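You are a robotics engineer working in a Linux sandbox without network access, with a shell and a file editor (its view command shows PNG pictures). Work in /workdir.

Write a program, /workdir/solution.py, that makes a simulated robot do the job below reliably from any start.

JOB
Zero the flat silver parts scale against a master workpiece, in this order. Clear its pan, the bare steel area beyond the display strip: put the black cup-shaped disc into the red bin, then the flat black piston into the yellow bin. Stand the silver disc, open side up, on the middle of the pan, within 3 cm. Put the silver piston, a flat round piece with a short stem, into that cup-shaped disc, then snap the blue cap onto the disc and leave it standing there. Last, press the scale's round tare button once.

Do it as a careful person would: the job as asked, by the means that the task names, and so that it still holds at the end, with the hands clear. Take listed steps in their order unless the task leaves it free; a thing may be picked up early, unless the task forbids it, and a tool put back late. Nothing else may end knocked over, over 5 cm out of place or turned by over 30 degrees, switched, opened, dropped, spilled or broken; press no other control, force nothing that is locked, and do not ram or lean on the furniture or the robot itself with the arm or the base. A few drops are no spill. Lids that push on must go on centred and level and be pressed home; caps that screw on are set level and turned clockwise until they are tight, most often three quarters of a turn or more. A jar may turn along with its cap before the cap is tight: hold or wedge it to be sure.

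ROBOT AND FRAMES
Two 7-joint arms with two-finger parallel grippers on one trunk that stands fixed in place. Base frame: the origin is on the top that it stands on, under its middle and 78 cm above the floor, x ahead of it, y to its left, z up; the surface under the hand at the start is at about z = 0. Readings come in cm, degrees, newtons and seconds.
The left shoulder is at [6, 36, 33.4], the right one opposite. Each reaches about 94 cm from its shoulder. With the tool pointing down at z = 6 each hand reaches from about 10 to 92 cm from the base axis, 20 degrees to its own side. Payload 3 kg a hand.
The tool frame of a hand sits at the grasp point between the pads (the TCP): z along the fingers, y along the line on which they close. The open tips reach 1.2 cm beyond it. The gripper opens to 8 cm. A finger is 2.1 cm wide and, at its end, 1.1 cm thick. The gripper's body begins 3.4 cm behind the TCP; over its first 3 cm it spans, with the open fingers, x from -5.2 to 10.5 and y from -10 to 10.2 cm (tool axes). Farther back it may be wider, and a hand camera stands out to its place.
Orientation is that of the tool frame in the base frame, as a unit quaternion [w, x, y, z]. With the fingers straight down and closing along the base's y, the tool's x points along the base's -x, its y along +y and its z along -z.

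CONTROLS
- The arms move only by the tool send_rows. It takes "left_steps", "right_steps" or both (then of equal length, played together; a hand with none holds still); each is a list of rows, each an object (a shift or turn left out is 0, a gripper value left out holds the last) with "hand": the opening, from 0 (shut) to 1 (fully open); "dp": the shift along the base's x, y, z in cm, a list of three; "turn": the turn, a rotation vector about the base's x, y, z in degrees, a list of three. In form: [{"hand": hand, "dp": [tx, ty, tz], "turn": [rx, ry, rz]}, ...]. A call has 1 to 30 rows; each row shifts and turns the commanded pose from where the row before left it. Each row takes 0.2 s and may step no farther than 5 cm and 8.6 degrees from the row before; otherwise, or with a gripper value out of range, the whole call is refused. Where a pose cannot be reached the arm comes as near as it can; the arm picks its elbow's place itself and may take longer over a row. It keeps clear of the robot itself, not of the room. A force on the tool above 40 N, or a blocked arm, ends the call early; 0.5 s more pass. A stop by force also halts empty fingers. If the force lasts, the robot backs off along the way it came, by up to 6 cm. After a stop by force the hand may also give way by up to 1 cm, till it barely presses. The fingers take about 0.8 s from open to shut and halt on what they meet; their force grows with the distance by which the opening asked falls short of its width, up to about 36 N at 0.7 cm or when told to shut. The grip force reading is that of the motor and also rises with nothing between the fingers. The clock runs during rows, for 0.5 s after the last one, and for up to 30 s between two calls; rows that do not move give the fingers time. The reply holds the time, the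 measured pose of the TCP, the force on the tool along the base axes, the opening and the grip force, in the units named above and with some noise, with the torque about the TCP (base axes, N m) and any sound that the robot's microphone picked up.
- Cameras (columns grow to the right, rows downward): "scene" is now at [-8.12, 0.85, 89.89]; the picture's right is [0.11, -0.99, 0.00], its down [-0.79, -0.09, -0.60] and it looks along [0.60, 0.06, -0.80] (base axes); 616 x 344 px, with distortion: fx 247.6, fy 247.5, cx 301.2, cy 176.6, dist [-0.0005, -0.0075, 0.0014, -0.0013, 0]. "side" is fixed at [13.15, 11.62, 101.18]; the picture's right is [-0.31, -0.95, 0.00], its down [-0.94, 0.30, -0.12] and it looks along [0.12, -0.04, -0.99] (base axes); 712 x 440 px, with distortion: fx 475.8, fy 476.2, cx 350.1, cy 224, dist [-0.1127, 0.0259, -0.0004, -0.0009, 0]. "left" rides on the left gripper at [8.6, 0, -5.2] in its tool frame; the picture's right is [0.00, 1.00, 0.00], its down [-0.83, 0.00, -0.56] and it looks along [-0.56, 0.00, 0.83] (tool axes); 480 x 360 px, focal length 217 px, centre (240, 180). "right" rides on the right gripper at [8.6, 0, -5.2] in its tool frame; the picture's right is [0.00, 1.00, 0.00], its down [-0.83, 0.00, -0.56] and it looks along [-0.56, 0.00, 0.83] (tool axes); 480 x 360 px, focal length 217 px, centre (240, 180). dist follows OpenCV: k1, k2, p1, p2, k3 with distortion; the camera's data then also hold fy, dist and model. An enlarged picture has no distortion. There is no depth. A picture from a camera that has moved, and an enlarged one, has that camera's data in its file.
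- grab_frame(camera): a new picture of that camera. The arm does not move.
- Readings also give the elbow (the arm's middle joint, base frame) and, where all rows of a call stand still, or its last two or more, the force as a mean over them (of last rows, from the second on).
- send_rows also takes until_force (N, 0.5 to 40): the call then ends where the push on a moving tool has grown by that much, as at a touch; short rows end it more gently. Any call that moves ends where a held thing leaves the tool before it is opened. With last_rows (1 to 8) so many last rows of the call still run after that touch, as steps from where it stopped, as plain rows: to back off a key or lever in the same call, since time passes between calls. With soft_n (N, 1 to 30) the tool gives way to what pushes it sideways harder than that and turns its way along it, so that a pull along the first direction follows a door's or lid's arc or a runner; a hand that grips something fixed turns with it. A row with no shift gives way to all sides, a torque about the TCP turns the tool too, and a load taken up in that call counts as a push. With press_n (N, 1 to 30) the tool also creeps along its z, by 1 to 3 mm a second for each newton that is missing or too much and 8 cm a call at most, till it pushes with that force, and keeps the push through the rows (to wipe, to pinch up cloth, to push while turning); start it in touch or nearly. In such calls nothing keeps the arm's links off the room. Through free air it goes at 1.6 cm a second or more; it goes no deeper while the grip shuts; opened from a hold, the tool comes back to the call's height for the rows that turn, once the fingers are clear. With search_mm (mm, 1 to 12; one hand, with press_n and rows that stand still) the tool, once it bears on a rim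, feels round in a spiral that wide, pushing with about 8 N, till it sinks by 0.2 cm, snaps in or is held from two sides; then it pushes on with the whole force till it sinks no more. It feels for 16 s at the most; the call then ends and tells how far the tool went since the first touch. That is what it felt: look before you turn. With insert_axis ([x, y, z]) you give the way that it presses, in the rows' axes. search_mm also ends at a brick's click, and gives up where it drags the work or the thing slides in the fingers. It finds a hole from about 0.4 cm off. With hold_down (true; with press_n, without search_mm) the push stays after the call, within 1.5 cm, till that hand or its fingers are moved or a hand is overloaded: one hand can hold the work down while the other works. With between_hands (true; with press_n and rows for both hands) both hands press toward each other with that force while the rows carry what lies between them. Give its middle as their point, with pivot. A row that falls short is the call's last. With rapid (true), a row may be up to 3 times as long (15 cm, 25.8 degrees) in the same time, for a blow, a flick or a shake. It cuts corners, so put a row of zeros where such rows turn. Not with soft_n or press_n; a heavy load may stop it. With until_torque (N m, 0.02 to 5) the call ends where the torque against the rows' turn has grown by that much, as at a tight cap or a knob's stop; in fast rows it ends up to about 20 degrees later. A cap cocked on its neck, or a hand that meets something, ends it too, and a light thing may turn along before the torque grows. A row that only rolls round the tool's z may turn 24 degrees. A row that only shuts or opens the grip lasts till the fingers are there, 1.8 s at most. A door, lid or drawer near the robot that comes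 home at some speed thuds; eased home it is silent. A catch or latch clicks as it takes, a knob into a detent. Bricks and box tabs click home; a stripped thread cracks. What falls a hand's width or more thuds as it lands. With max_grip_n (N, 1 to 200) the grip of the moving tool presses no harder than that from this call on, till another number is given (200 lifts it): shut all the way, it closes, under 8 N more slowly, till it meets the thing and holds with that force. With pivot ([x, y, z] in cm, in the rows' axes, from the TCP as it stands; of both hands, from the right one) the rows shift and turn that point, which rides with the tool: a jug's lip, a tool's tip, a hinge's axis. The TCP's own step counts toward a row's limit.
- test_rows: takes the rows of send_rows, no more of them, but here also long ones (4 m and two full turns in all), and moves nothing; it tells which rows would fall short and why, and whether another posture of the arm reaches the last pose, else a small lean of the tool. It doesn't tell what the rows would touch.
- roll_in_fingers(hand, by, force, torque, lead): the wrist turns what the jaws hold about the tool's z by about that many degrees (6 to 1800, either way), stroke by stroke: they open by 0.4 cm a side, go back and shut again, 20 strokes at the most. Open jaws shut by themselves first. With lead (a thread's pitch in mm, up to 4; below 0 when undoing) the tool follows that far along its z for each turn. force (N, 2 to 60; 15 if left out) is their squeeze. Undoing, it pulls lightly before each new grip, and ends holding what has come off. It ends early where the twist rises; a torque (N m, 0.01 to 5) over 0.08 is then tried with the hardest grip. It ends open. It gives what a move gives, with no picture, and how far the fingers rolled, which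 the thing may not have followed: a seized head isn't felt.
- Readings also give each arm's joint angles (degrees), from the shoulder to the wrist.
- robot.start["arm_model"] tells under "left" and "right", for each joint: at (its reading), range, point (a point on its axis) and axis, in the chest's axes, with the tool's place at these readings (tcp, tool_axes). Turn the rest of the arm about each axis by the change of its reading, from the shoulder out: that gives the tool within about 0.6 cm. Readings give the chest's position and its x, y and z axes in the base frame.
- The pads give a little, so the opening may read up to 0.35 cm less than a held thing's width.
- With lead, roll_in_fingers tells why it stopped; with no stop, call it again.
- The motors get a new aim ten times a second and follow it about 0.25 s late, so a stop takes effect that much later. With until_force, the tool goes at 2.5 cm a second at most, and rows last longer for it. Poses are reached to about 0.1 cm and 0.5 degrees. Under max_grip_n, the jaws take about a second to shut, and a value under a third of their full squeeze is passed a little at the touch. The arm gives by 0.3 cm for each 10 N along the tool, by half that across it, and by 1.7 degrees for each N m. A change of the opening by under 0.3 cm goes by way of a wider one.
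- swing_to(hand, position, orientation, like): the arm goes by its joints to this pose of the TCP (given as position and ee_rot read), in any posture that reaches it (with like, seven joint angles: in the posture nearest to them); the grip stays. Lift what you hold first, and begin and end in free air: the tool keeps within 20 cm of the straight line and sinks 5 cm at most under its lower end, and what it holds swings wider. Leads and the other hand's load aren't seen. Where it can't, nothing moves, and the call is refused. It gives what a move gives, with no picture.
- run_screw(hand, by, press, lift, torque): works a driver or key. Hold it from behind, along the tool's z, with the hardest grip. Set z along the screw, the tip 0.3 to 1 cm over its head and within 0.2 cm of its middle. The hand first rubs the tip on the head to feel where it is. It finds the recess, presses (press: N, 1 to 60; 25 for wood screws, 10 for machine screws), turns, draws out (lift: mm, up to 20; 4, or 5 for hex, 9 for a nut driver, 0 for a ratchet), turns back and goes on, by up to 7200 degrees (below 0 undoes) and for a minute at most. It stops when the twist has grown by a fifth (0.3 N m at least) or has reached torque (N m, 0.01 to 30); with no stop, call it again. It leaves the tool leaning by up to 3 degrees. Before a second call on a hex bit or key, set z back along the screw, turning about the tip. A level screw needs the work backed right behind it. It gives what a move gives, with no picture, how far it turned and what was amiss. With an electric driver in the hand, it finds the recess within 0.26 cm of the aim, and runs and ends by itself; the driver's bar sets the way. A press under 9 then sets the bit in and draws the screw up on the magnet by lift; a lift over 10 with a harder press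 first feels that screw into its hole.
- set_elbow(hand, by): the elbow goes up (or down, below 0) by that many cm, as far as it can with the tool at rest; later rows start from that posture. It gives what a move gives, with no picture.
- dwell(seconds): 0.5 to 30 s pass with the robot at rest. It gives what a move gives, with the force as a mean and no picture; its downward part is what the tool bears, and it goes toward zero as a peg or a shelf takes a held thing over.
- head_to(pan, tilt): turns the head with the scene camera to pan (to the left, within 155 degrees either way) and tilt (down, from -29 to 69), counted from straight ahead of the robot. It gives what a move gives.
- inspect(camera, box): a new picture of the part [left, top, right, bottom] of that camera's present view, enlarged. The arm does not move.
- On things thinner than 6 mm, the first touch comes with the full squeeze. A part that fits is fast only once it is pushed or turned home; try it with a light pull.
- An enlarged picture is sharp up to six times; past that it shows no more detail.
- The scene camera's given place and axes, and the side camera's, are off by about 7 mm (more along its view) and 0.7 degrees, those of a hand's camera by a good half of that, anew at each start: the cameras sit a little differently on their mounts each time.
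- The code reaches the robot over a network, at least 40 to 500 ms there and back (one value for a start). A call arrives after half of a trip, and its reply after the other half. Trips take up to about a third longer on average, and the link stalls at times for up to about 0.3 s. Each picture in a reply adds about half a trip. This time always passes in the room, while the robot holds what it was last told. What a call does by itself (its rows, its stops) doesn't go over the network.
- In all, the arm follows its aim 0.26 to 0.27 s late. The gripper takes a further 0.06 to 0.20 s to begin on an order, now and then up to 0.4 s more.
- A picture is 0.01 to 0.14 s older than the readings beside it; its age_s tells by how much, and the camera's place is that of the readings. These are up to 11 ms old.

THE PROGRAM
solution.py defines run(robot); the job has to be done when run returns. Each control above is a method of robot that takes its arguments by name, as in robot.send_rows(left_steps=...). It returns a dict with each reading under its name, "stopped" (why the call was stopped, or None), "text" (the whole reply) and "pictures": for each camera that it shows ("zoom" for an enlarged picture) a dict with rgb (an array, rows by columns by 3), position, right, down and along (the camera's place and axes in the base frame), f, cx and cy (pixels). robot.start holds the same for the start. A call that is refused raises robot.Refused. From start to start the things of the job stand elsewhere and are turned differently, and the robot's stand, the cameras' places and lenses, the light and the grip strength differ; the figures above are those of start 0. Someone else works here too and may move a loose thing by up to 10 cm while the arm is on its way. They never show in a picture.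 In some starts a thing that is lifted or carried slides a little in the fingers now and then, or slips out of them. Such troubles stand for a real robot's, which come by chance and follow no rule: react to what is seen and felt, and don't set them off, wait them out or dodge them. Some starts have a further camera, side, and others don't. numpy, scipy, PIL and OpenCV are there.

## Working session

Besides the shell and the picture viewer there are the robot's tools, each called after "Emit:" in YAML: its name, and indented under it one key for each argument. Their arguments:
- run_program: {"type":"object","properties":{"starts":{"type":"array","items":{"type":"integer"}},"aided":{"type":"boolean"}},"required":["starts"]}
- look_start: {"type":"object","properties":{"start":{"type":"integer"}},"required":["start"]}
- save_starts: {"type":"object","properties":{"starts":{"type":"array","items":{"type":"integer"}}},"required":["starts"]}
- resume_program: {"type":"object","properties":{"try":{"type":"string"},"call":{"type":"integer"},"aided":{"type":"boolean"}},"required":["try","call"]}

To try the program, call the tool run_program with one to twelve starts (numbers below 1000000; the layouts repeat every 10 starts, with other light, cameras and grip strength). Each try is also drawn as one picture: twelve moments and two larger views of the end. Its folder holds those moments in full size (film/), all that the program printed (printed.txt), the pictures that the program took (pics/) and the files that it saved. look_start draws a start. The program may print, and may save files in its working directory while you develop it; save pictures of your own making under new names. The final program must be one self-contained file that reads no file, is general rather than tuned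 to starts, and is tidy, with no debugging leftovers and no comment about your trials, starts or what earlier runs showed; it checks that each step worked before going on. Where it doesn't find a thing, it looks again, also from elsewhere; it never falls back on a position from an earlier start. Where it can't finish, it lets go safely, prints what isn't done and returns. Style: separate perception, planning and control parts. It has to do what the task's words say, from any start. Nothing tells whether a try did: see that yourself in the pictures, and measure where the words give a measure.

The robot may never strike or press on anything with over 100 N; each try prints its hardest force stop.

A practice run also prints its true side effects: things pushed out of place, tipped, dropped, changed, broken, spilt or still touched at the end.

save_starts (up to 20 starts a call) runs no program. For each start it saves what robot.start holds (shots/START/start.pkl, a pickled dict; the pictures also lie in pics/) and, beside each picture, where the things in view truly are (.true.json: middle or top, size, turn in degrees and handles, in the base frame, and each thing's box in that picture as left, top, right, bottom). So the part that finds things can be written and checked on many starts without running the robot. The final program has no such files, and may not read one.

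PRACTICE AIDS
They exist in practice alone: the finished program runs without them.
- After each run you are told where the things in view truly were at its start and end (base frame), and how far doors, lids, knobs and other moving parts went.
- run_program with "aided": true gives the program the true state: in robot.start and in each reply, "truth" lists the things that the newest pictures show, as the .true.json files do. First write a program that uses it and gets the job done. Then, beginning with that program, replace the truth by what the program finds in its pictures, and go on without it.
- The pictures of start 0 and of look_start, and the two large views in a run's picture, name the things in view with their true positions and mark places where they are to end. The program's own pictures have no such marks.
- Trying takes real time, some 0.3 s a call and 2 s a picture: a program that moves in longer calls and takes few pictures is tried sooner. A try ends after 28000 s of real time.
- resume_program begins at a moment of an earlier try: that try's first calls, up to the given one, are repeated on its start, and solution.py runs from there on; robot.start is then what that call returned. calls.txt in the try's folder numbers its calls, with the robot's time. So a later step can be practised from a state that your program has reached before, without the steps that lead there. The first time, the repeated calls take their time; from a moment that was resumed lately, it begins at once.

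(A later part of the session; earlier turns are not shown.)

```bash
cd /workdir && sed -n 420,640p src/d_ctrl.py
```

```text
        side, pose = plan_press(self.world, point, self.side_costs())
        if pose is None:
            raise Setback("there is no room to press")
        self.use(side)
        self.arm.grip(4)
        self.travel(pose.backed(HOVER))
        return pose

    # ---- the steps of the job ----

    def look_round(self):
        for side in ("right", "left"):
            self.arm = self.arms[side]
            self.arm.move(self.arm.pose.raised_to(32))
        self.use("right")
        self.search(["blue cap", "black disc", "black piston", "silver disc", "silver piston"])

    def is_in_bin(self, name, colour):
        place = self.world.bins[colour]
        self.look_from_above(place.point((0, 0)), distance=15)
        self.watch_fixtures()
        place, foot = self.world.bins[colour], self.world.parts.get(name)
        area = dark_area_in_bin(self.arm.close_up(place.point((0, 0)) + tube_points(9, 0, BIN_TOP)), colour, place)
        LOG("dark area", name, area)
        if foot is not None:
            foot = self.sight(name, foot, slack=2.0)
        if foot is not None:
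            self.world.parts[name] = foot
            return bool(place.covers(foot, BIN_HALF, -1.0))
        self.world.parts.pop(name, None)
        return area > 2.0

    def put_in_bin(self, name, colour):
        world = self.world

        def spots():
            return bin_spots(world.bins[colour])

        if (name not in world.parts or world.bins[colour].covers(world.parts[name], BIN_HALF)) and self.is_in_bin(name, colour):
            return
        self.take(name, spots, tilt=20)
        for _ in range(ATTEMPTS):
            planned = world.bins[colour].point((0, 0))
            pose = self.carry(spots(), BIN_TOP + MOST_SLIDE + 0.3, tilt=20)
            if not self.watch_fixtures() and flat_distance(planned, world.bins[colour].point((0, 0))) < 1.0:
                LOG("bin pose", pose, self.arm.side)
                self.set_down(pose)
                if self.is_in_bin(name, colour):
                    return
                break
        raise Setback(f"the {name} is not in the {colour} bin")

    def disc_is_on_pan(self, within):
        """Look whether the silver disc stands on the middle of the pan."""
        self.locate("silver disc", near=self.world.pan_middle())
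        self.watch_fixtures()
        return flat_distance(self.world.parts["silver disc"], self.world.pan_middle()) < within

    def stand_disc(self):
        world = self.world

        def spots():
            return [(0.0, world.pan_middle())]

        self.take("silver disc", spots)
        for _ in range(ATTEMPTS):
            pose = self.carry(spots())
            self.measure_load()
            if not self.watch_fixtures() and abs(self.arm.load.upright_pitch - pose.pitch) < 6:
                self.set_down(self.arm.load.pose_for(world.pan_middle(), pose.yaw, pose.pitch))
                if self.disc_is_on_pan(1.5):
                    return
                break
        raise Setback("the silver disc is not on the middle of the pan")

    def keep_disc_on_pan(self):
        if not self.disc_is_on_pan(2.2):
            self.stand_disc()

    def look_on_disc(self, name):
        """Note the part's place if it lies on the silver disc's rim."""
        rim = self.world.parts["silver disc"] + SHAPES["silver disc"].height * UP
        view = self.arm.close_up(SHAPES[name].hull(rim, 1.5))
        seen = fit_round(view, SHAPES[name], rim - 0.2 * UP, slack=1.8, depth=0.5, tilts=np.eye(3)[:2])
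        LOG("on disc", name, (seen.foot - rim).round(2), round(seen.tilt, 1), round(seen.score, 2))
        if seen.score > SHAPES[name].least_score + 0.05:
            self.world.parts[name] = seen.foot
            return seen
        return None

    def piston_is_seated(self):
        self.keep_disc_on_pan()
        cup = self.world.parts["silver disc"]
        seen = fit_round(self.arm.close_up(SHAPES["silver disc"].hull(cup, 0.2)), SEATED_PISTON, cup, slack=0.15)
        LOG("seated", (seen.foot - cup).round(2), round(seen.score, 2))
        return seen.score > SEATED_PISTON.least_score

    def put_piston_in(self):
        name = "silver piston"
        if name not in self.world.parts or "silver disc" not in self.world.parts:
            if self.piston_is_seated():
                return
            self.look_on_disc(name)
        self.insert(name, 0.6)
        if not self.piston_is_seated():
            raise Setback("the silver piston does not lie in the disc")

    def cap_is_seated(self):
        """Look whether the cap lies level and centred on the disc, with its plug in the bore."""
        world = self.world
        if "silver disc" in world.parts:
            self.look_from_above(world.parts["silver disc"] + 3 * UP)
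            seen = self.look_on_disc("blue cap")
            if seen:
                sunk = seen.foot[2] - world.parts["silver disc"][2] < CAP_SEAT + 0.17
                if sunk and seen.tilt < 3.5:
                    world.parts["silver disc"] = np.r_[seen.foot[:2], world.parts["silver disc"][2]]
                return sunk and seen.tilt < 3.5
        self.keep_disc_on_pan()
        return False

    def snap_cap_on(self):
        name, world = "blue cap", self.world
        untouched = {name, "silver disc"} <= set(world.parts) and world.parts[name][2] < CAP_SEAT
        if untouched or not self.cap_is_seated():
            self.insert(name, 0.32)
            if not self.cap_is_seated():
                raise Setback("the blue cap does not lie flat on the disc")
        pose = self.rest_fingers_over(world.parts["silver disc"] + (CAP_SEAT + SHAPES[name].height) * UP)
        arm = self.arm
        arm.grip(0)
        arm.move(pose.shifted(0.6 * UP))
        arm.sounds.clear()
        for force in (16, 24, 32):
            if not arm.feel(-2.0 * UP, force):
                break
            LOG("pressed", (arm.point - pose.point).round(2), arm.reading("wrist_force"), arm.sounds)
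            if "snap" in " ".join(arm.sounds):
                break
        snapped = "snap" in " ".join(arm.sounds)
        arm.move(pose.backed(3))
        arm.grip(5)
        if not self.cap_is_seated() or not snapped:
            raise Setback("the blue cap has not snapped on")

    def scale_reads_zero(self):
        display = self.world.scale.point(DISPLAY, SCALE_TOP)
        self.look_from_above(display, distance=12)
        self.watch_fixtures()
        return display_reads_zero(self.arm.close_up(display + tube_points(4, 0, 0)), self.world.scale)

    def press_tare(self):
        world, name = self.world, "tare button"
        if not self.tare_clicked:
            button = world.scale.point(TARE_BUTTON, SCALE_TOP)
            pose = self.rest_fingers_over(button + SHAPES[name].height * UP)
            if self.arm.mount is None:
                self.calibrate()
                self.travel(pose.backed(HOVER))
            arm, foot = self.arm, self.sight(name, button)
            if foot is None:
                world.scale = None
                raise Setback("the tare button is not where it was seen")
            pose = pose.shifted(foot - button)
            arm.grip(0)
            arm.move(pose.shifted(1.2 * UP))
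            arm.move(pose.shifted(0.6 * UP))
            arm.sounds.clear()
            arm.send([{"dp": [0, 0, -0.05]}] * 26 + [{"dp": [0, 0, 0.3]}] * 2, until_force=4.5, last_rows=2)
            LOG("tare", arm.readings["stopped"], arm.sounds, (arm.point - pose.point).round(2))
            self.tare_clicked = "click" in " ".join(arm.sounds)
            arm.move(pose.backed(3))
            arm.grip(6)
        if not self.scale_reads_zero():
            raise Setback("the scale does not read zero")

    # ---- the whole job ----

    def attempt(self, step):
        """Do a step, trying again after setbacks; tells whether it was done."""
        for _ in range(ATTEMPTS):
            try:
                if step != self.look_round and self.world.missing():
                    self.search()
                self.put_aside()
                step()
                return True
            except Setback as setback:
                print(f"Setback: {setback}.")
                LOG("SETBACK", setback, self.arm.point, self.arm.readings["clock"])
        return False

    def lower_and_let_go(self):
        if self.arm.load:
            self.arm.feel(-self.arm.held()[0][2] * UP, 3, step=0.3)
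            self.let_go()

    def withdraw(self):
        """Let go of whatever is still held and take the hand clear."""
        for action in (self.put_aside, self.lower_and_let_go, self.park):
            try:
                action()
            except Setback as setback:
                print(f"While withdrawing: {setback}.")

    def run(self):
        steps = (("look round", self.look_round),
                 ("put the black disc into the red bin", lambda: self.put_in_bin("black disc", "red")),
                 ("put the black piston into the yellow bin", lambda: self.put_in_bin("black piston", "yellow")),
                 ("stand the silver disc on the pan", self.stand_disc),
                 ("put the silver piston into the disc", self.put_piston_in),
                 ("snap the blue cap on", self.snap_cap_on),
                 ("press the tare button", self.press_tare))
        undone = [text for text, _ in itertools.dropwhile(lambda step: self.attempt(step[1]), steps)]
        self.withdraw()
        print(f"Not done: {'; '.join(undone)}." if undone else "Done.")


def run(robot):
    Job(robot).run()
```

```bash
cd /workdir && cat src/c_plan.py
```

```text
# ======================================================================================
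# Planning
# ======================================================================================

SHOULDERS = {"left": np.array([6.0, 36.0, 33.4]), "right": np.array([6.0, -36.0, 33.4])}
OUTWARD = {"left": 1, "right": -1}
HOVER = 7.0         # from this far back along the tool, the hand looks at its work
MOST_SLIDE = 1.6    # a part that slides farther down in the fingers falls out

# The conveyor and what stands by it, as boxes in the pallet's frame.
STATION = (((-5.75, -9.25, 14.5), (5.75, 9.25, 15.2)),      # pallet
           ((-4.8, -8, 10.8), (4.8, 8, 14.5)),              # its carrier
           ((-5.2, -8.4, 15.2), (5.2, 8.4, 17.4)),          # workpieces on it
           ((-4.5, -9, 0), (3, -2.5, 10.8)),                # leg
           ((-2.5, -9, 6), (60, 80, 11)),                   # beams
           ((-9.5, 22, 0), (-2, 30, 13.5)),                 # sensor bracket
           ((-21, 31, 0), (-8, 56, 7)),                     # control panel
           ((-12.7, 33, 0), (-8.3, 37.3, 8.7)))             # emergency stop
CAMERA_POLE = ((-12, -3.5, 0), (7.5, 3.5, 100))
ARM_BASE_RADIUS, ARM_BASE_TOP = 12.0, 42.0      # with the room that the robot keeps round itself

# The hand and the wrist without the fingers, as boxes in the tool frame.
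HAND = (((-3.2, -10.2, -9.5), (3.2, 10.2, -3.4)),
        ((-5.2, -3.2, -8.0), (-3.2, 3.2, -3.8)),
        ((7.2, -1.3, -7.8), (10.5, 1.3, -4.2)),
        ((3.2, -1.3, -9.5), (9.0, 1.3, -6.0)),
        ((2.0, -7.5, -13.5), (7.5, -2.0, -10.3)))
WRIST = ((4.5, -15.5, -9.5), (5.6, -20.0, -15.5))           # radius, back, front


@dataclass(frozen=True)
class Pose:
    """A pose of the tool: pointing down, leant toward its heading by `pitch`, turned by `yaw`."""
    point: np.ndarray
    yaw: float = 0.0
    pitch: float = 0.0

    @property
    def axes(self):
        (c, d), (s, t) = np.cos(np.radians([self.yaw, self.pitch])), np.sin(np.radians([self.yaw, self.pitch]))
        return np.array([[-c * d, -s, c * t], [-s * d, c, s * t], [-t, 0, -d]])

    def shifted(self, shift):
        return replace(self, point=self.point + shift)

    def backed(self, distance):
        return self.shifted(-distance * self.axes[:, 2])

    def raised_to(self, z):
        return self.backed(max(z - self.point[2], 0) / -self.axes[2, 2])


HAND_POINTS = np.vstack([box_points(*box) for box in HAND] + [tube_points(*tube) for tube in WRIST])


@dataclass(frozen=True)
class Load:
    """A part in the fingers: its foot and its axis in the tool frame."""
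    name: str
    foot: np.ndarray
    axis: np.ndarray

    def points(self):
        points = np.vstack([tube_points(*solid[1:]) for solid in SHAPES[self.name].solids])
        return self.foot + points @ frame_about(self.axis).T

    @property
    def upright_pitch(self):
        """The lean of the tool at which the part stands upright."""
        return float(np.degrees(np.arctan2(-self.axis[0], -self.axis[2])))

    def pose_for(self, foot, yaw, pitch):
        """The pose that brings the part's foot to this place."""
        return Pose(foot - Pose(foot, yaw, pitch).axes @ self.foot, yaw, pitch)


def planned_load(name, pitch):
    """How a standing part sits in fingers that take it with this lean."""
    lean = np.radians(abs(pitch))
    height = SHAPES[name].grip_height + max(1.05 * np.sin(lean) - FINGER_TIP * (1 - np.cos(lean)), 0)
    axis = UP @ Pose(UP, 0, pitch).axes
    return Load(name, -height * axis, axis)


def tool_points(opening, load=None):
    parts = [HAND_POINTS] + [box_points(*box) for box in finger_boxes(opening)]
    return np.vstack(parts + ([load.points()] if load else []))


class Obstacles:
    """Everything known but the named parts, as upright boxes and cylinders, widened for safety."""

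    def __init__(self, world, without=()):
        origin = Place(0, 0, 0)
        solids = [(origin, (-200, -200, -10), (200, 200, 0), 0), (origin, *CAMERA_POLE, 0.5)]
        solids += [(Place(x, y, 0), (0, 0, 0), (0, 0, ARM_BASE_TOP), ARM_BASE_RADIUS) for x, y, _ in SHOULDERS.values()]
        if world.pallet:
            solids += [(world.pallet, np.subtract(lower, 0.4 * UP), np.add(upper, 0.4 * UP), 0.5)
                       for lower, upper in STATION]
        if world.scale:
            solids.append((world.scale, (*np.negative(SCALE_HALF), 0), (*SCALE_HALF, SCALE_TOP), 0.3))
        x, y = BIN_HALF
        for place in world.bins.values():
            solids += [(place, (*lower, 0), (*upper, BIN_TOP), 0.5) for lower, upper in (
                ((-x, -y), (x, 0.3 - y)), ((-x, y - 0.3), (x, y)), ((-x, -y), (0.3 - x, y)), ((x - 0.3, -y), (x, y)))]
        solids += [(Place(foot[0], foot[1], 0), (0, 0, 0), (0, 0, foot[2] + SHAPES[name].height), SHAPES[name].radius + 0.2)
                   for name, foot in world.parts.items() if name not in without]
        middles = [np.add(lower, upper) / 2 for _, lower, upper, _ in solids]
        self.middle = np.array([solid[0].point(middle, middle[2]) for solid, middle in zip(solids, middles)])
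        self.axes = np.array([turned(solid[0].yaw) for solid in solids])
        self.half = np.array([np.subtract(upper, lower) / 2 for _, lower, upper, _ in solids])
        self.margin = np.array([solid[3] for solid in solids])
        self.unreached = world.unreached

    def bar(self, side, pose):
        """Whether the arm has already fallen short of much the same pose."""
        return any(side == arm and flat_distance(pose.point, other.point) < 4 and abs(pose.yaw - other.yaw) < 25
                   for arm, other in self.unreached)

    def distances(self, points, which=slice(None), height_weight=1.0):
        out = np.abs((points - self.middle[which, None]) @ self.axes[which]) - self.half[which, None]
        beside = (np.hypot(np.maximum(out[..., 0], 0), np.maximum(out[..., 1], 0))
                  + np.minimum(np.maximum(out[..., 0], out[..., 1]), 0) - self.margin[which, None])
        above = height_weight * out[..., 2]
        return np.hypot(np.maximum(beside, 0), np.maximum(above, 0)) + np.minimum(np.maximum(beside, above), 0)

    def gaps(self, pose, points, height_weight=1.0):
        """How far the tool's points stay from each obstacle. Heights are known best and may count for more."""
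        gaps = self.distances(pose.backed(8).point[None])[:, 0] - 14
        near = gaps < 2
        gaps[near] = self.distances(pose.point + points @ pose.axes.T, near, height_weight).min(1)
        return gaps


def bearing(side, point):
    return float(np.degrees(np.arctan2(*(point - SHOULDERS[side])[1::-1])))


def strain(side, pose):
    """What a pose costs the arm; infinite where it is beyond its reach or its wrist's travel."""
    along = pose.axes[:, 2]
    flange = pose.point - 20.7 * along - SHOULDERS[side]
    inward = along * (flange @ along) - flange
    span = np.linalg.norm(flange + 8.8 * inward / np.linalg.norm(inward))
    twist = OUTWARD[side] * (bearing(side, pose.point) - pose.yaw)
    if not (23 < span < 70.5 and -105 < twist < 170):
        return np.inf
    return 0.5 * max(28 - span, 0) + 0.5 * max(span - 65, 0) + (twist / 110) ** 2


def headings(side, point):
    return 10.0 * np.round(bearing(side, point) / 10) + np.arange(-170, 171, 10)


def best_stance(side, obstacles, points, options, approach=(0, 1.5, 3, 5, HOVER, 10, 13)):
    """Of the (cost, pose) options, the cheapest once reach and room along its approach are counted."""
    ranked = [(cost + max(strain(side, pose), strain(side, pose.backed(min(approach[-1], HOVER + 2)))), pose)
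              for cost, pose in options if not obstacles.bar(side, pose)]
    best = (np.inf, None)
    for cost, pose in sorted(ranked, key=lambda option: option[0]):
        if cost >= best[0]:
            break
        gaps = np.inf
        for distance in approach:
            gaps = np.minimum(gaps, obstacles.gaps(pose.backed(distance), points, 2.0))
            if gaps.min() < -0.02:
                break
        else:
            cost += 1.5 * np.sum(np.maximum(1.5 - gaps, 0) ** 2)
            best = min(best, (cost, pose), key=lambda option: option[0])
    return best


def open_width(name):
    return SHAPES[name].grip_width + 1.8


def bin_spots(place):
    """Places for a part's foot in a bin, each with its cost: off the middle or above the floor is worse."""
    return [(0.3 * abs(along) + 1.2 * drop, place.point((along, 0), BIN_FLOOR + drop))
            for along in (0, -2, 2, -3.5, 3.5) for drop in (0, 1, 2)]


def free_spots(world, near):
    """Level places on the table or the pan with nothing else near by, each with its cost."""
    points = Grid(near, 14, 2.0).points().reshape(-1, 3)
    points[:, 2] = world.floor(points)
    room = Obstacles(world).distances(points + 0.05 * UP, height_weight=100).min(0)
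    level = world.scale.covers(points, SCALE_HALF, -2.5) & (world.scale.local(points)[:, 0] > -2) | (points[:, 2] == 0)
    return [(0.3 * flat_distance(point, near), point) for point in points[(room > 2.6) & level]]


def plan_release(side, world, load, spots, yaw, tilt):
    """The pose in which the hand lets go of its load on one of the (cost, foot) spots,
    with about this yaw, and with the load tilted by no more than `tilt`."""
    options = [(cost + 0.01 * abs(heading - yaw) + 0.15 * abs(lean), load.pose_for(foot, heading, load.upright_pitch + lean))
               for cost, foot in spots for heading in headings(side, foot) for lean in np.arange(-tilt, tilt + 1, 10)]
    obstacles = Obstacles(world, [load.name, *world.parts_at(spots[0][1])])
    return best_stance(side, obstacles, tool_points(SHAPES[load.name].grip_width + 1.0), options)


def plan_grasp(world, name, spots, tilt, side_costs):
    """The arm and the grasp with which a part is best taken to one of the spots."""
    foot, points = world.parts[name], tool_points(open_width(name))
    obstacles = Obstacles(world, world.parts_at(foot))
    best = (np.inf, None, None)
    for side, pitch in itertools.product(sorted(side_costs, key=side_costs.get), (0, 5, -5, 10, -10, 15, -15, 20, -20)):
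        cost = side_costs[side] + 0.12 * abs(pitch)
        if cost < best[0] and abs(pitch) <= SHAPES[name].most_lean:
            load = planned_load(name, pitch)
            taking, grasp = best_stance(side, obstacles, points,
                                        [(cost, load.pose_for(foot, yaw, pitch)) for yaw in headings(side, foot)])
            if taking < best[0]:
                leaving, _ = plan_release(side, world, load, spots, grasp.yaw, tilt)
                best = min(best, (taking + leaving, side, grasp), key=lambda option: option[0])
    return best[1:]


def plan_press(world, point, side_costs):
    """The arm and the pose with which shut fingertips best rest on a point."""
    obstacles, points = Obstacles(world, world.parts_at(point)), tool_points(0)
    plans = [(*best_stance(side, obstacles, points,
                           [(cost + 0.3 * abs(pitch), Pose(point, yaw, pitch).backed(FINGER_TIP))
                            for yaw in headings(side, point) for pitch in (0, -5, 5)]), side)
             for side, cost in side_costs.items()]
    _, pose, side = min(plans, key=lambda plan: plan[0])
    return side, pose


def plan_look(side, world, point, yaw, opening, distance=HOVER + 2):
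    """A free pose from which the hand's camera sees a point from near by, with about this yaw."""
    options = [(0.03 * abs(heading - yaw) + 0.1 * abs(pitch) + 0.3 * more, Pose(point, heading, pitch).backed(distance + more))
               for heading in headings(side, point) for pitch in (0, -15, 15) for more in (0, 4, 8, 14)]
    return best_stance(side, Obstacles(world), tool_points(opening), options, approach=(0, 3, 6))[1]


def plan_camera_check(side, world, opening):
    """The part that stands most freely within the arm's reach, and poses that see it from several sides."""
    obstacles = Obstacles(world)

    def merit(name):
        foot = world.parts[name]
        covered = any(world.parts[other][2] > foot[2] for other in world.parts_at(foot))
        binned = any(place.covers(foot, BIN_HALF) for place in world.bins.values())
        room = min(obstacles.distances(foot[None] + 14 * UP).min(), 11)
        return room + 3 * SHAPES[name].radius - 2 * strain(side, Pose(foot + 9 * UP, bearing(side, foot))) - 100 * (covered or binned)

    name = max(world.parts, key=merit)
    top = world.parts[name] + SHAPES[name].height * UP
    middle = bearing(side, top) - 20 * OUTWARD[side]
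    poses = [plan_look(side, world, top + turned(middle + turn) @ [abs(aside), aside, 0], middle + turn, opening, distance)
             for turn, distance, aside in ((0, 17, 0), (-85, 10, 2), (-85, 5, 0), (0, 9, -3), (85, 10, -2), (85, 5, 0), (0, 5, 0))]
    return name, [pose for pose in poses if pose is not None]


def sweep(start, goal, pivot=None):
    """Poses from one to another, on a straight line or on an arc round a shoulder."""
    count = int(max(np.linalg.norm(goal.point - start.point) / 1.2, abs(goal.yaw - start.yaw) / 5,
                    abs(goal.pitch - start.pitch) / 4)) + 1
    ends = np.array([[*pose.point, pose.yaw, pose.pitch] for pose in (start, goal)])
    if pivot is not None:
        spokes = (ends[:, :2] - pivot[:2]) @ [1, 1j]
        ends[:, 0], ends[:, 1] = np.abs(spokes), np.angle(spokes)
    values = np.linspace(ends[0], ends[1], count + 1)[1:]
    if pivot is not None:
        values[:, :2] = pivot[:2] + values[:, :1] * np.column_stack([np.cos(values[:, 1]), np.sin(values[:, 1])])
    return [Pose(value[:3], value[3], value[4]) for value in values]


def crossings(side, start, goal):
    """Ways from one pose to another: straight, round the shoulder, round either corner, and off to a side."""
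    yield sweep(start, goal)
    yield sweep(start, goal, SHOULDERS[side])
    for first, second in ((start, goal), (goal, start)):
        corner = Pose(np.array([first.point[0], second.point[1], max(start.point[2], goal.point[2])]),
                      (start.yaw + goal.yaw) / 2, (start.pitch + goal.pitch) / 2)
        yield sweep(start, corner) + sweep(corner, goal)
    for aside in ((6, 0, 0), (-6, 0, 0), (0, 8, 0), (0, -8, 0), (14, 0, 0)):
        first, second = start.shifted(aside), goal.shifted(aside)
        yield sweep(start, first) + sweep(first, second) + sweep(second, goal)


def plan_route(side, world, opening, load, start, goal, lowest):
    """The lowest free way, no lower than `lowest`: up or back along the tool, across, and in again.
    On the way across, there is room for a load to slide down in the fingers."""
    def free(poses, points, room):
        return all(obstacles.gaps(pose, points).min() > room for pose in poses)

    obstacles, tool = Obstacles(world), tool_points(opening, load)
    sagging = np.vstack([tool, load.points() - MOST_SLIDE * load.axis]) if load else tool
    tightest = min(obstacles.gaps(pose, tool).min() for pose in (start, goal))
    for height in lowest + np.array([0, 0.7, 1.5, 2.5, 3.5, 5, 7, 10, 13, 16, 20, 25]):
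        for lift in (Pose.raised_to, lambda pose, z: pose.shifted(max(z - pose.point[2], 0) * UP)):
            leave, arrive = lift(start, height), lift(goal, height)
            out, into = sweep(start, leave), sweep(arrive, goal)
            if free((leave, arrive), sagging, 0.3) and free(out + into, tool, min(tightest - 0.1, 0.2)):
                for across in crossings(side, leave, arrive):
                    if all(strain(side, pose) < np.inf for pose in across[2:]) and free(across, sagging, 0.3):
                        return out + across + into
    return None
```

```bash
cd /workdir && cat src/b_see.py
```

```text
# ======================================================================================
# Perception
# ======================================================================================

class View:
    """A picture without distortion, with its camera. `mount` corrects the camera's given pose
    (shift and rotation vector in its own axes); `hidden` are point sets whose hulls block the view."""

    def __init__(self, picture, mount=np.zeros(6), hidden=()):
        self.picture = picture
        self.rgb = picture["rgb"]
        u, _, vt = np.linalg.svd(np.column_stack([picture[k] for k in ("right", "down", "along")]))
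        self.origin = picture["position"] + u @ vt @ mount[:3]
        self.axes = u @ vt @ Rotation.from_rotvec(mount[3:]).as_matrix()
        self.focal = picture["f"]
        self.centre = np.array([picture["cx"], picture["cy"]]) - 0.5
        self.mount, self.hidden = mount, hidden
        self._clear = None

    def behind(self, screens):
        """The same view with more of it hidden."""
        return View(self.picture, self.mount, [*self.hidden, *screens])

    def project(self, points):
        local = np.tensordot(np.asarray(points, float) - self.origin, self.axes, 1)
        return self.centre + self.focal * local[..., :2] / np.maximum(local[..., 2:], 0.1)

    def pixels_per_cm(self, point):
        return self.focal / np.linalg.norm(point - self.origin)

    def clear(self):
        """Zero where the picture is hidden, else one."""
        if self._clear is None:
            self._clear = np.ones(self.rgb.shape[:2], np.float32)
            for corners in self.hidden:
                hull = cv2.convexHull(self.project(corners).round().astype(np.int32))
                cv2.fillConvexPoly(self._clear, hull, 0)
            self._clear = cv2.erode(self._clear, np.ones((5, 5)), borderValue=0)
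        return self._clear

    def sample(self, image, points):
        pixels = np.atleast_2d(self.project(points)).astype(np.float32)
        values = cv2.remap(image, pixels[..., 0], pixels[..., 1], cv2.INTER_LINEAR)
        return values.reshape(np.shape(points)[:-1] + image.shape[2:])

    def sees(self, points):
        return self.sample(self.clear(), points) > 0.99


class Grid:
    """A level raster; its rows run along x and its columns along y."""

    def __init__(self, centre, half, step):
        self.step = step
        self.x, self.y = (np.arange(c - h, c + h + step / 2, step)
                          for c, h in zip(centre, np.broadcast_to(half, 2)))

    def points(self, z=0.0):
        return np.stack(np.broadcast_arrays(self.x[:, None], self.y[None], z), -1)

    def peak(self, scores):
        i, j = np.unravel_index(np.argmax(scores), scores.shape)
        return float(scores[i, j]), self.x[i], self.y[j]


def edge_field(image, blur):
    """Per pixel, the edge's strength (saturating at one) along twice the angle of its normal."""
    smooth = cv2.GaussianBlur(np.sqrt(image.astype(np.float32) + 4), (0, 0), blur)
    across = cv2.Sobel(smooth, cv2.CV_32F, 1, 0, scale=blur / 8)
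    down = cv2.Sobel(smooth, cv2.CV_32F, 0, 1, scale=blur / 8)
    aa, dd, ad = (across ** 2).sum(-1), (down ** 2).sum(-1), (across * down).sum(-1)
    strength = np.sqrt(aa + dd)
    return np.dstack([aa - dd, 2 * ad]) / (strength * (strength + 0.25) + 1e-6)[..., None]


def level_edges(views, grid, z):
    """The edge field that the views show on the level z; sharper views count for more."""
    points = grid.points(z)
    total, weight = np.zeros(points.shape[:2] + (2,), np.float32), np.zeros(points.shape[:2], np.float32)
    for view in views:
        seen = cv2.erode(view.sees(points).astype(np.float32), np.ones((5, 5))) * view.focal ** 2
        if seen.any():
            rows, columns = (np.flatnonzero(seen.any(axis)) for axis in (1, 0))
            part = np.s_[max(rows[0] - 2, 0):rows[-1] + 3, max(columns[0] - 2, 0):columns[-1] + 3]
            shrink = view.pixels_per_cm(points[rows[len(rows) // 2], columns[len(columns) // 2]]) * grid.step
            image = cv2.GaussianBlur(view.rgb, (0, 0), shrink / 2) if shrink > 1.3 else view.rgb
            total[part] += edge_field(view.sample(image, points[part]), 0.9) * seen[part][..., None]
            weight += seen
    return total / np.maximum(weight, 1)[..., None]


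def outline_match(field, grid, outlines, yaw=0.0):
    """For each cell, how well the weighted closed outlines fit the edge field when centred there."""
    reach = int(max(np.linalg.norm(line, axis=1).max() for line, _ in outlines) / grid.step) + 2
    kernel = np.zeros((2 * reach + 1, 2 * reach + 1), np.complex64)
    for line, weight in outlines:
        cells = line @ turned(yaw)[:2, :2].T / grid.step + reach
        tangent = (np.roll(cells, -1, 0) - np.roll(cells, 1, 0)) @ [1j, 1]
        np.add.at(kernel, tuple(cells.round().astype(int).T), -(tangent / abs(tangent)) ** 2 * weight / len(line))
    return correlate(field[..., 0] + 1j * field[..., 1], kernel, "same", "fft").real


def best_place(grid, yaws, scores_at):
    (score, x, y), yaw = max((grid.peak(scores_at(yaw)), yaw) for yaw in yaws)
    return Place(x, y, yaw), score


def descend(cost, start, steps, tolerance):
    start = np.asarray(start, float)
    simplex = np.vstack([start, start + np.diag(steps)])
    return minimize(cost, start, method="Nelder-Mead",
                    options=dict(initial_simplex=simplex, xatol=tolerance, fatol=np.inf, maxfev=600))


SCALE_OUTLINES = [(oblong(SCALE_HALF, SCALE_CORNER), 0.6), (oblong(DISPLAY_HALF, 0, DISPLAY), 0.25),
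                  (circle(SHAPES["tare button"].radius, TARE_BUTTON), 0.15)]


def find_scale(views, centre, reach, yaws=range(-180, 180, 4)):
    """The likeliest place of the scale within `reach` of a centre, and its score."""
    for step in (0.25, 0.1):
        grid = Grid(centre, reach + 12, step)
        field = level_edges(views, grid, SCALE_TOP)
        within = np.hypot(grid.x[:, None] - centre[0], grid.y - centre[1]) <= reach
        place, score = best_place(grid, yaws, lambda yaw: within * outline_match(field, grid, SCALE_OUTLINES, yaw))
        centre, reach, yaws = (place.x, place.y), 0.6, place.yaw + np.arange(-3, 3.5)
    return place, score


def find_pallet(views, centre, half):
    outlines = [(oblong(PALLET_HALF), 0.5)]
    outlines += [(circle(PALLET_HOLE_RADIUS, np.multiply(PALLET_HOLE, signs)), 0.125)
                 for signs in itertools.product((-1, 1), repeat=2)]
    grid = Grid(centre, half, 0.25)
    field = level_edges(views, grid, PALLET_TOP)
    return best_place(grid, range(-12, 13, 2), lambda yaw: outline_match(field, grid, outlines, yaw))


def colour_mask(rgb, colour):
    hue, saturation, value = cv2.split(cv2.cvtColor(cv2.GaussianBlur(rgb, (0, 0), 0.8), cv2.COLOR_RGB2HSV))
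    middle, spread, least = {"red": (0, 22, 70), "yellow": (48, 17, 80), "blue": (200, 25, 60)}[colour]
    off = np.abs((2.0 * hue - middle + 180) % 360 - 180)
    return ((off < spread) & (saturation > least) & (value > 22)).astype(np.float32)


def filled(mask):
    """The mask without its gaps and holes."""
    closed = cv2.morphologyEx(mask, cv2.MORPH_CLOSE, np.ones((7, 7))).astype(np.uint8)
    outlines, _ = cv2.findContours(closed, cv2.RETR_EXTERNAL, cv2.CHAIN_APPROX_SIMPLE)
    return cv2.drawContours(closed, outlines, -1, 1, cv2.FILLED).astype(np.float32)


def level_colour(view, grid, colour, levels):
    """One where the view shows the colour on all levels, minus one where it does not, else zero."""
    mask, has, lacks = filled(colour_mask(view.rgb, colour)), False, False
    for z in levels:
        seen, coloured = view.sees(grid.points(z)), view.sample(mask, grid.points(z)) > 0.5
        has, lacks = has | (seen & coloured), lacks | (seen & ~coloured)
    return np.where(lacks, -1, has).astype(np.float32)


def bin_outline(view, place):
    """Where in the picture a bin at this place would be; its low end is at its +x."""
    profile = ((-BIN_HALF[0], 0), (-BIN_HALF[0], BIN_TOP), (BIN_SLOPE_START, BIN_TOP),
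               (BIN_HALF[0], BIN_LOW_END), (BIN_HALF[0], 0))
    corners = np.array([(x, y, z) for x, z in profile for y in (-BIN_HALF[1], BIN_HALF[1])])
    pixels = view.project(corners @ turned(place.yaw).T + [place.x, place.y, 0])
    hull = cv2.convexHull(np.round(16 * np.clip(pixels, -2000, 2000)).astype(np.int32))
    return cv2.fillConvexPoly(np.zeros(view.rgb.shape[:2], np.uint8), hull, 1, cv2.LINE_8, 4) > 0


def find_bin(view, colour, centre, half):
    """The bin's place, and the share of it that the picture bears out."""
    grid = Grid(centre, half, 0.4)
    field = level_colour(view, grid, colour, (0.0, BIN_LOW_END))
    cells = Grid((0, 0), 11.2, grid.step).points()

    def scores_at(yaw):
        inside, near = (Place(0, 0, yaw).covers(cells, BIN_HALF, margin) for margin in (0, 1.5))
        return correlate(field, (2.0 * inside - near).astype(np.float32), "same", "fft")

    rough, _ = best_place(grid, np.arange(0.1, 180, 6), scores_at)
    votes = (2 * filled(colour_mask(view.rgb, colour)) - 1) * view.clear()
    fits = [descend(lambda p: -votes[bin_outline(view, Place(*p))].sum(), [rough.x, rough.y, yaw], [1, 1, 6], 0.05)
            for yaw in (rough.yaw, rough.yaw + 180)]
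    place = Place(*min(fits, key=lambda fit: fit.fun).x)
    return place, float(field[place.covers(grid.points(), BIN_HALF, -0.5)].sum() * grid.step ** 2
                        / (4 * np.prod(np.subtract(BIN_HALF, 0.5))))


def dark_area_in_bin(view, colour, place):
    """How many square cm of the bin's inside a dark thing covers."""
    grid = Grid((place.x, place.y), 9, 0.1)
    points = grid.points(BIN_FLOOR + 0.8)
    inside = place.covers(points, BIN_HALF, -0.3) & view.sees(points)
    mask = colour_mask(view.rgb, colour)
    other = view.sample(filled(mask) - mask, points) > 0.5
    value = view.sample(view.rgb.max(-1), points)
    dark = inside & other & (value < np.percentile(value[inside], 70)) if inside.any() else inside
    return float(cv2.morphologyEx(dark.astype(np.uint8), cv2.MORPH_OPEN, np.ones((4, 4))).sum() * grid.step ** 2)


def round_scores(views, shape, grid, floor):
    """For each cell, how much it looks as if the shape stood there on the level `floor`."""
    scores = 0
    for z in {mark[1] for mark in shape.marks}:
        outlines = [(circle(radius), weight) for radius, height, weight in shape.marks if height == z]
        field = level_edges(views, grid, floor + z)
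        scores = scores + cv2.dilate(outline_match(field, grid, outlines), np.ones((3, 3)))
    if shape.colour == "blue":
        blue = level_colour(views[0], grid, "blue", (floor + shape.height,))
        scores = scores + 0.3 * (cv2.blur(blue, (int(shape.radius / grid.step),) * 2) - 1)
    return scores


def peaks(grid, scores, least, apart=2.0, most=4):
    """The best few places of a score map, as (score, x, y)."""
    scores, found = scores.copy(), []
    while len(found) < most and scores.max() > least:
        found.append(grid.peak(cv2.blur(scores, (3, 3))))
        scores[np.hypot(grid.x[:, None] - found[-1][1], grid.y - found[-1][2]) < apart] = -1
    return found


@dataclass(frozen=True)
class Sighting:
    """A round thing as fitted to one picture."""
    foot: np.ndarray
    axis: np.ndarray
    score: float

    @property
    def tilt(self):
        return float(np.degrees(np.arccos(np.clip(self.axis[2], -1, 1))))


def frame_about(axis):
    """A rotation matrix whose third column is the axis."""
    return Rotation.align_vectors([axis], [UP])[0].as_matrix()


def visible_edges(view, shape, foot, frame):
    """Points of the shape's edges, with their tangents, that neither it nor the fingers hide."""
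    unit = np.column_stack([circle(1.0), np.zeros(120)])
    points = np.vstack([unit[::1 if radius > 1 else 2] * radius + z * UP for radius, z in shape.edges])
    tangents = np.cross(UP, points)
    sight = (view.origin - foot) @ frame - points
    sight /= np.linalg.norm(sight, axis=1)[:, None]
    probes = points[:, None] + np.arange(0.15, 4, 0.1)[:, None] * sight[:, None]
    radius, z = np.hypot(probes[..., 0], probes[..., 1]), probes[..., 2]
    shown = view.sees(foot + points @ frame.T)
    for inner, outer, bottom, top in shape.solids:
        shown &= ~((radius > inner + 0.04) & (radius < outer - 0.04) & (z > bottom) & (z < top - 0.04)).any(1)
    return points[shown], tangents[shown]


def edge_pixels(view, points, tangents, foot, frame):
    """Where edge points fall in the picture, and twice the angle of their normals as complex numbers."""
    pixels = view.project(foot + np.stack([points, points + 0.01 * tangents]) @ frame.T)
    normals = -((pixels[1] - pixels[0]) @ [1, 1j]) ** 2
    return pixels[0], normals / (np.abs(normals) + 1e-12)


def rough_places(view, shape, foot, frame, slack, depth):
    """The best few places within `slack` across the line of sight and `depth` along it."""
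    ray = foot + shape.face[1] * frame[:, 2] - view.origin
    scale, distance = view.focal / (ray @ view.axes[:, 2]), np.linalg.norm(ray)
    field = edge_field(view.rgb, max(0.025 * scale, 0.8)) @ np.array([1, 1j], np.complex64)
    points, tangents = visible_edges(view, shape, foot, frame)
    rows, columns = (np.arange(n) - n // 2 for n in field.shape)
    within = np.hypot(rows[:, None], columns) < slack * scale
    found, count = [], int(np.ceil(depth / distance / 0.015))
    for stretch in 0.015 * np.arange(-count, count + 1):
        pixels, normals = edge_pixels(view, points, tangents, foot + stretch * ray, frame)
        kernel = np.zeros_like(field)
        np.add.at(kernel, tuple(np.clip(pixels[:, ::-1].round(), 0, np.array(field.shape) - 1).astype(int).T), normals)
        scores = np.where(within, correlate(field, kernel, "same", "fft").real, -np.inf)
        i, j = np.unravel_index(np.argmax(scores), scores.shape)
        across = view.axes[:, :2] @ [columns[j], rows[i]] / scale
        seen = (ray + across) * ray[2] / (ray + across)[2] if depth == 0 else (ray + across) * (1 + stretch)
        found.append((scores[i, j], foot + seen - ray))
    return [place for _, place in sorted(found, key=lambda item: -item[0])[:3]]


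def fit_round(view, shape, foot, axis=UP, slack=1.0, depth=0.0, tilts=()):
    """Fit the shape's edges to a close picture, starting within `slack` of `foot`. Without `depth`
    it keeps its height. It may turn about the axes in `tilts`."""
    foot, frame = np.asarray(foot, float), frame_about(axis)
    ray = foot + shape.face[1] * frame[:, 2] - view.origin
    shifts = frame_about(ray).T * [[1], [1], [0.5 * np.linalg.norm(ray) / shape.radius]] if depth else np.eye(3)[:2]
    tilts = np.array(tilts, float).reshape(-1, 3) / shape.radius
    blurs = (0.024, 0.013)
    fields = [edge_field(view.rgb, max(blur * view.pixels_per_cm(foot), 0.8)) for blur in blurs]

    def refine(start):
        def posed(values):
            axes = Rotation.from_rotvec(values[len(shifts):] @ tilts).as_matrix() @ frame
            return start + values[:len(shifts)] @ shifts + shape.face[1] * (frame - axes)[:, 2], axes

        def misfit(values):
            pixels, normals = edge_pixels(view, points, tangents, *posed(values))
            edges = cv2.remap(field, pixels[None].astype(np.float32), None, cv2.INTER_LINEAR)[0]
            return -np.mean(edges[:, 0] * normals.real + edges[:, 1] * normals.imag)

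        best = np.zeros(len(shifts) + len(tilts))
        for blur, field in zip(blurs, fields):
            points, tangents = visible_edges(view, shape, *posed(best))
            if len(points) < 40:
                return Sighting(foot, axis, 0.0)
            best = descend(misfit, best, np.full(len(best), blur), 0.002).x
        place, axes = posed(best)
        return Sighting(place, axes[:, 2], -misfit(best))

    if len(visible_edges(view, shape, foot, frame)[0]) < 40:
        return Sighting(foot, axis, 0.0)
    return max(map(refine, rough_places(view, shape, foot, frame, slack, depth)), key=lambda seen: seen.score)


def settled(view, shape, sighting, floor):
    """The sighting's foot, slid along the line of sight until it stands on the level `floor`."""
    ray = sighting.foot + shape.face[1] * UP - view.origin
    return sighting.foot + ray * (floor - sighting.foot[2]) / ray[2]


def face_colour(view, shape, sighting):
    """Whether the upper face of a thing on the bare table looks blue, black or silver."""
    def ring(radius, z):
        return sighting.foot + np.column_stack([circle(radius), np.full(120, z)]) @ frame_about(sighting.axis).T

    face, around = ring(*shape.face), ring(shape.radius + 0.9, 0)
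    if view.sample(colour_mask(view.rgb, "blue"), face).mean() > 0.7:
        return "blue"
    grey = cv2.cvtColor(view.rgb, cv2.COLOR_RGB2GRAY)
    return "black" if np.median(view.sample(grey, face)) < 0.68 * np.median(view.sample(grey, around)) else "silver"


def fit_mount(looks, height):
    """A hand camera's mount error from looks at one still point of known height.
    Each look is the picture and the point in the camera's axes. Also gives each look's misfit."""
    def misfits(values):
        errors = []
        for picture, seen in looks:
            view = View(picture, values[:6])
            error = (np.r_[values[6:], height] - view.origin) @ view.axes - seen
            errors.append(error @ frame_about(seen) * [1, 1, 0.1])
        return np.array(errors)

    first = View(looks[0][0])
    prior = 0.01 / np.array([0.5, 0.5, 0.5, 0.008, 0.008, 0.008])
    fit = least_squares(lambda values: np.r_[misfits(values).ravel(), values[:6] * prior],
                        np.r_[np.zeros(6), (first.origin + first.axes @ looks[0][1])[:2]],
                        loss="soft_l1", f_scale=0.015, x_scale=[1, 1, 1, 0.05, 0.05, 0.05, 1, 1])
    return fit.x[:6], np.linalg.norm(misfits(fit.x), axis=1)


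def display_reads_zero(view, scale):
    """Whether the display shows two signs of which the first is a ring: '0 g'."""
    grid = Grid(DISPLAY, np.subtract(DISPLAY_HALF, 0.2), 0.025)
    points = grid.points(SCALE_TOP)[::-1, ::-1] @ turned(scale.yaw).T + [scale.x, scale.y, 0]
    grey = view.sample(cv2.cvtColor(view.rgb, cv2.COLOR_RGB2GRAY), points)
    shade = cv2.morphologyEx(cv2.GaussianBlur(grey, (0, 0), 1), cv2.MORPH_BLACKHAT, np.ones((21, 21)))
    _, ink = cv2.threshold(shade, 0, 255, cv2.THRESH_OTSU)
    contours, links = cv2.findContours(ink, cv2.RETR_CCOMP, cv2.CHAIN_APPROX_SIMPLE)
    boxes = [cv2.boundingRect(contour) for contour in contours]
    signs = sorted((box[0], k) for k, box in enumerate(boxes) if links[0, k, 3] < 0 and box[3] * grid.step > 0.8)
    if len(signs) != 2:
        return False
    first = signs[0][1]
    return any(links[0, k, 3] == first and box[3] > 0.55 * boxes[first][3] for k, box in enumerate(boxes))


class World:
    """What has been seen so far."""

    def __init__(self):
        self.scale = None
        self.pallet = None
        self.bins = {}          # colour: Place
        self.parts = {}         # name: foot
        self.unreached = []     # (side, pose) where an arm has fallen short

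    def floor(self, points):
        """The height of what a thing would stand on there."""
        height = SCALE_TOP * self.scale.covers(points, SCALE_HALF)
        for place in self.bins.values():
            height = height + BIN_FLOOR * place.covers(points, BIN_HALF)
        return height

    def pan_middle(self):
        return self.scale.point(PAN_MIDDLE, SCALE_TOP)

    def parts_at(self, point):
        """The parts that stand on, under or over a point."""
        return [name for name, foot in self.parts.items() if flat_distance(foot, point) < SHAPES[name].radius]

    def screens(self, foot, eye):
        """Point sets round what stands between an eye and the part at this place."""
        things = [SHAPES[name].hull(other) for name, other in self.parts.items() if name not in self.parts_at(foot)]
        if foot[2] < SCALE_TOP / 2:
            things.append(np.array([self.scale.point(p, SCALE_TOP) for p in oblong(SCALE_HALF, SCALE_CORNER)[::10]]))
        toward = (eye - foot) * [1, 1, 0] / flat_distance(eye, foot) ** 2
        things = [points[np.abs((points - foot) @ toward - 0.45) < 0.45] for points in things]
        return [points for points in things if len(points) > 2]

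    def missing(self):
        known = {"scale": self.scale, "conveyor": self.pallet,
                 "red bin": self.bins.get("red"), "yellow bin": self.bins.get("yellow")}
        return [name for name, place in known.items() if place is None]

    def note_fixtures(self, views, centre):
        """Take the scale, the pallet and the bins from a survey, as far as it shows them well."""
        scale, score = find_scale(views, centre, 26)
        if score > (0.55 if self.scale else 0.45):
            self.scale = scale
        if not self.pallet:
            pallet, score = find_pallet(views, (centre[0] + 10, centre[1]), (26, 34))
            LOG("pallet", pallet, round(score, 2))
            self.pallet = pallet if score > 0.36 else None
        for colour in ("red", "yellow"):
            place, share = find_bin(views[0], colour, centre, (30, 50))
            if share > (0.95 if colour in self.bins else 0.8):
                self.bins[colour] = place

    def follow_bins(self, view):
        """Keep up with the bins in a passing view. Gives the colours of those that have left their place."""
        gone = []
        for colour, old in self.bins.items():
            grid = Grid((old.x, old.y), 9, 0.4)
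            there = level_colour(view, grid, colour, (0.0, BIN_LOW_END))[old.covers(grid.points(), BIN_HALF, -1.2)]
            if np.mean(there != 0) > 0.15:
                place, share = find_bin(view, colour, (old.x, old.y), 21)
                LOG("follow", colour, place, round(share, 2), np.mean(there < 0).round(2))
                if share > 0.9:
                    self.bins[colour] = place
                elif np.mean(there < 0) > 0.2:
                    gone.append(colour)
        return gone

    def follow_scale(self, view):
        """Keep up with the scale in a passing view; tells whether it seems to have left its place."""
        old = self.scale
        there, score_there = find_scale([view], (old.x, old.y), 0.6, [old.yaw])
        _, score = find_scale([view], (old.x, old.y), 12, old.yaw + np.arange(-24, 25, 4))
        LOG("scale", there, round(score_there, 2), _, round(score, 2))
        if score_there > 0.5:
            self.scale = there
        return score > max(score_there + 0.06, 0.3)

    def candidates(self, views, name, centre):
        """Places where a survey seems to show the part, the likeliest first."""
        shape, grid = SHAPES[name], Grid(centre, (25, 33), 0.1)
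        pan, found = Grid((self.scale.x, self.scale.y), 12, 0.1), []
        for area, floor in ((grid, 0.0), (pan, SCALE_TOP)):
            if floor and shape.colour == "silver" and not {"black disc", "black piston"} <= set(self.parts):
                continue
            points = area.points()
            scores = round_scores(views, shape, area, floor)
            scores[self.scale.covers(points, SCALE_HALF) != bool(floor)] = -1
            others = {**self.parts, "tare button": self.scale.point(TARE_BUTTON)}
            for other, foot in others.items():
                if other != name:
                    scores[np.linalg.norm((points - foot)[..., :2], axis=-1) < SHAPES[other].radius + 0.6] = -1
            bonus = 0.15 * (shape.colour == "black" and floor > 0)
            found += [(score + bonus, np.array([x, y, floor])) for score, x, y in peaks(area, scores, 0.36)]
        return [foot for _, foot in sorted(found, key=lambda item: -item[0])[:3]]
```

```bash
cd /workdir && cat runs/017_start33/printed.txt | head -40; sed -n 40,140p runs/017_start33/log.txt | cut -c1-220
```

```text
Setback: the black piston slipped out of the fingers.
Setback: the silver piston slipped out of the fingers.
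Setback: cannot find the silver piston.
Setback: cannot find the silver piston.
Setback: cannot find the silver piston.
Setback: cannot find the silver piston.
Setback: cannot find the silver piston.
Not done: put the silver piston into the disc; snap the blue cap on; press the tare button.
scale (19.1,5.8,-4) 0.0 (23.5,-2.0,-5) 0.06
dark area black piston 0.0
sight black piston [30.52  1.47  0.  ] -> [30.46  1.31  0.72] 0.63
survey ((40.52), (-28.63), 24) (18.9,5.9,-1) (49.2,9.5,-2) {'red': (26.3,26.9,190), 'yellow': (40.5,-28.6,78)} {'blue cap': [29.1, -6.3, 0.0], 'silver disc': [17.3, 17.1, 0.0], 'silver piston': [36.7, 3.9, 0.0], 'black d
plan black piston right Pose(point=array([30.38741292,  2.03239751,  1.97      ]), yaw=(10.0), pitch=0)
scale (19.0,6.1,1) 0.17 (19.0,6.1,1) 0.17
sight black piston [30.39  2.03  0.  ] -> [30.45  2.19  0.07] 0.65
sight black piston [30.5  2.2  0. ] -> [30.47  2.18  0.04] 0.7
gripped black piston 0.66 [-0.08  0.15 -0.03]
follow yellow (40.5,-28.5,78) 1.0 0.0
scale (-6.3,-19.3,2) 0.0 (4.8,-9.9,-2) 0.0
bin pose Pose(point=array([ 40.4352284 , -28.56360829,   2.23960223]), yaw=(10.0), pitch=(0.20787344436545968)) right
set down [ 0.01 -0.17  0.  ]
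follow yellow (40.5,-28.6,78) 1.0 0.0
scale (-6.3,-19.3,2) 0.0 (27.2,-2.9,1) 0.0
dark area black piston 5.330000000000001
sight black piston [ 40.49 -28.73   0.3 ] -> [ 40.42 -28.78   0.46] 0.64
plan silver disc right Pose(point=array([17.31333428, 17.08970723,  2.08694717]), yaw=(90.0), pitch=5)
follow red (26.3,27.0,190) 0.76 0.0
scale (18.9,6.1,0) 0.2 (18.8,8.2,0) 0.16
sight silver disc [17.31 17.09  0.  ] -> [17.39 16.95 -0.02] 0.57
sight silver disc [17.39 16.94  0.  ] -> [ 1.738e+01  1.698e+01 -1.000e-02] 0.6
gripped silver disc 3.92 [ 0.1   0.04 -0.01]
load silver disc [-0.04  0.11  0.01] 0.7 0.56
follow red (23.9,30.1,101) 0.85 0.0
scale (18.9,6.0,-1) 0.6 (18.9,6.0,-1) 0.6
set down [0.01 0.   0.02]
sight silver disc [20.7   5.93  1.8 ] -> [20.73  5.87  1.77] 0.73
follow red (23.6,29.0,98) 0.77 0.0
scale (18.9,5.9,-1) 0.66 (18.9,6.1,0) 0.69
plan silver piston right Pose(point=array([36.71091733,  3.86094008,  2.05694717]), yaw=(10.0), pitch=5)
scale (19.0,6.0,1) 0.06 (19.5,5.4,5) 0.07
sight silver piston [36.71  3.86  0.  ] -> [ 3.68e+01  4.15e+00 -2.00e-02] 0.65
sight silver piston [36.79  4.15  0.  ] -> [36.79  4.15 -0.  ] 0.74
gripped silver piston 0.66 [ 0.05 -0.01  0.03]
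load silver piston [0.06 0.01 0.2 ] 0.4 0.76
cup [-0.007  0.003 -0.   ] 0.62
stroke [-0.121  0.137 -0.062]
stroke [ 0.009 -0.133  0.048]
stroke [0.009 0.057 0.008]
stroke [-0.001  0.037 -0.012]
peck [0. 0.] [-0.041 -0.103  0.008] [0.5, -0.1, -0.2]
load silver piston [-0.02 -0.01 -0.01] 0.2 0.76
cup [-0.013 -0.001  0.   ] 0.61
stroke [0.033 0.023 0.15 ]
peck [0. 0.] [0.063 0.043 0.05 ] [0.1, -0.7, 0.5]
load silver piston [0.01 0.02 0.01] 0.1 0.77
cup [ 0.005 -0.003  0.   ] 0.61
stroke [-0.008  0.052  0.015]
stroke [-0.008 -0.018  0.005]
peck [0. 0.] [-0.018  0.022  0.015] [0.1, 0.4, 1.0]
load silver piston [-0.06  0.01 -0.01] 0.7 0.76
cup [-0.019  0.095  0.   ] 0.62
stroke [ 0.063 -0.051  0.1  ]
stroke [ 0.013 -0.041  0.02 ]
stroke [ 0.023  0.119 -0.03 ]
stroke [-0.007  0.009 -0.01 ]
peck [0. 0.] [-0.007 -0.001  0.02 ] [0.1, -0.2, -0.8]
load silver piston [-0.01 -0.01 -0.01] 0.9 0.76
cup [-0.006 -0.025  0.   ] 0.62
stroke [-0.01  -0.035  0.049]
peck [0.06 0.  ] [-0.02  -0.065  0.039] [0.4, 0.0, 0.8]
load silver piston [ 0.05 -0.01 -0.02] 0.2 0.75
cup [-0.016 -0.032  0.   ] 0.63
stroke [0.039 0.072 0.064]
stroke [ 0.099 -0.008 -0.036]
stroke [-0.031 -0.008  0.014]
peck [0.03 0.05] [-0.071 -0.028  0.064] [0.4, -0.4, 0.0]
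load silver piston [-0.   -0.    0.04] 0.4 0.75
cup [-0.02  0.03  0.  ] 0.62
stroke [-0.064  0.11  -0.028]
stroke [-0.014  0.07   0.022]
stroke [-0.014 -0.04   0.042]
stroke [0.046 0.05  0.022]
stroke [ 0.016 -0.08  -0.138]
peck [-0.03  0.05] [ 0.036 -0.06  -0.018] [0.1, -0.2, 0.9]
load silver piston [-0.02  0.02  0.01] 1.4 0.77
cup [0.002 0.007 0.   ] 0.61
stroke [ 0.076  0.093 -0.031]
stroke [-0.074  0.003  0.069]
stroke [ 0.046 -0.047 -0.021]
stroke [-0.044 -0.057 -0.041]
stroke [ 0.006  0.063 -0.011]
peck [-0.06  0.  ] [ 0.076  0.023 -0.031] [-1.1, 0.3, -0.4]
load silver piston [ 0.   -0.02 -0.01] 1.3 0.75
cup [-0.002  0.002  0.   ] 0.61
stroke [ 0.034 -0.021  0.022]
stroke [-0.016 -0.031  0.102]
peck [-0.03 -0.05] [-0.046  0.019  0.052] [-0.5, -0.3, -1.7]
load silver piston [0.04 0.04 0.01] 0.3 0.76
cup [-0.034  0.024  0.   ] 0.63
stroke [ 0.043 -0.012  0.056]
stroke [-0.087  0.118  0.076]
stroke [ 0.033 -0.042 -0.034]
stroke [ 0.053 -0.012 -0.034]
stroke [-0.007  0.108  0.026]
peck [ 0.03 -0.05] [-0.067 -0.002  0.006] [-1.3, -0.3, 1.2]
load silver piston [-0.02 -0.02 -0.01] 0.5 0.75
cup [-0.014 -0.025  0.   ] 0.62
stroke [-0.037  0.151  0.036]
stroke [ 0.043 -0.029  0.036]
```

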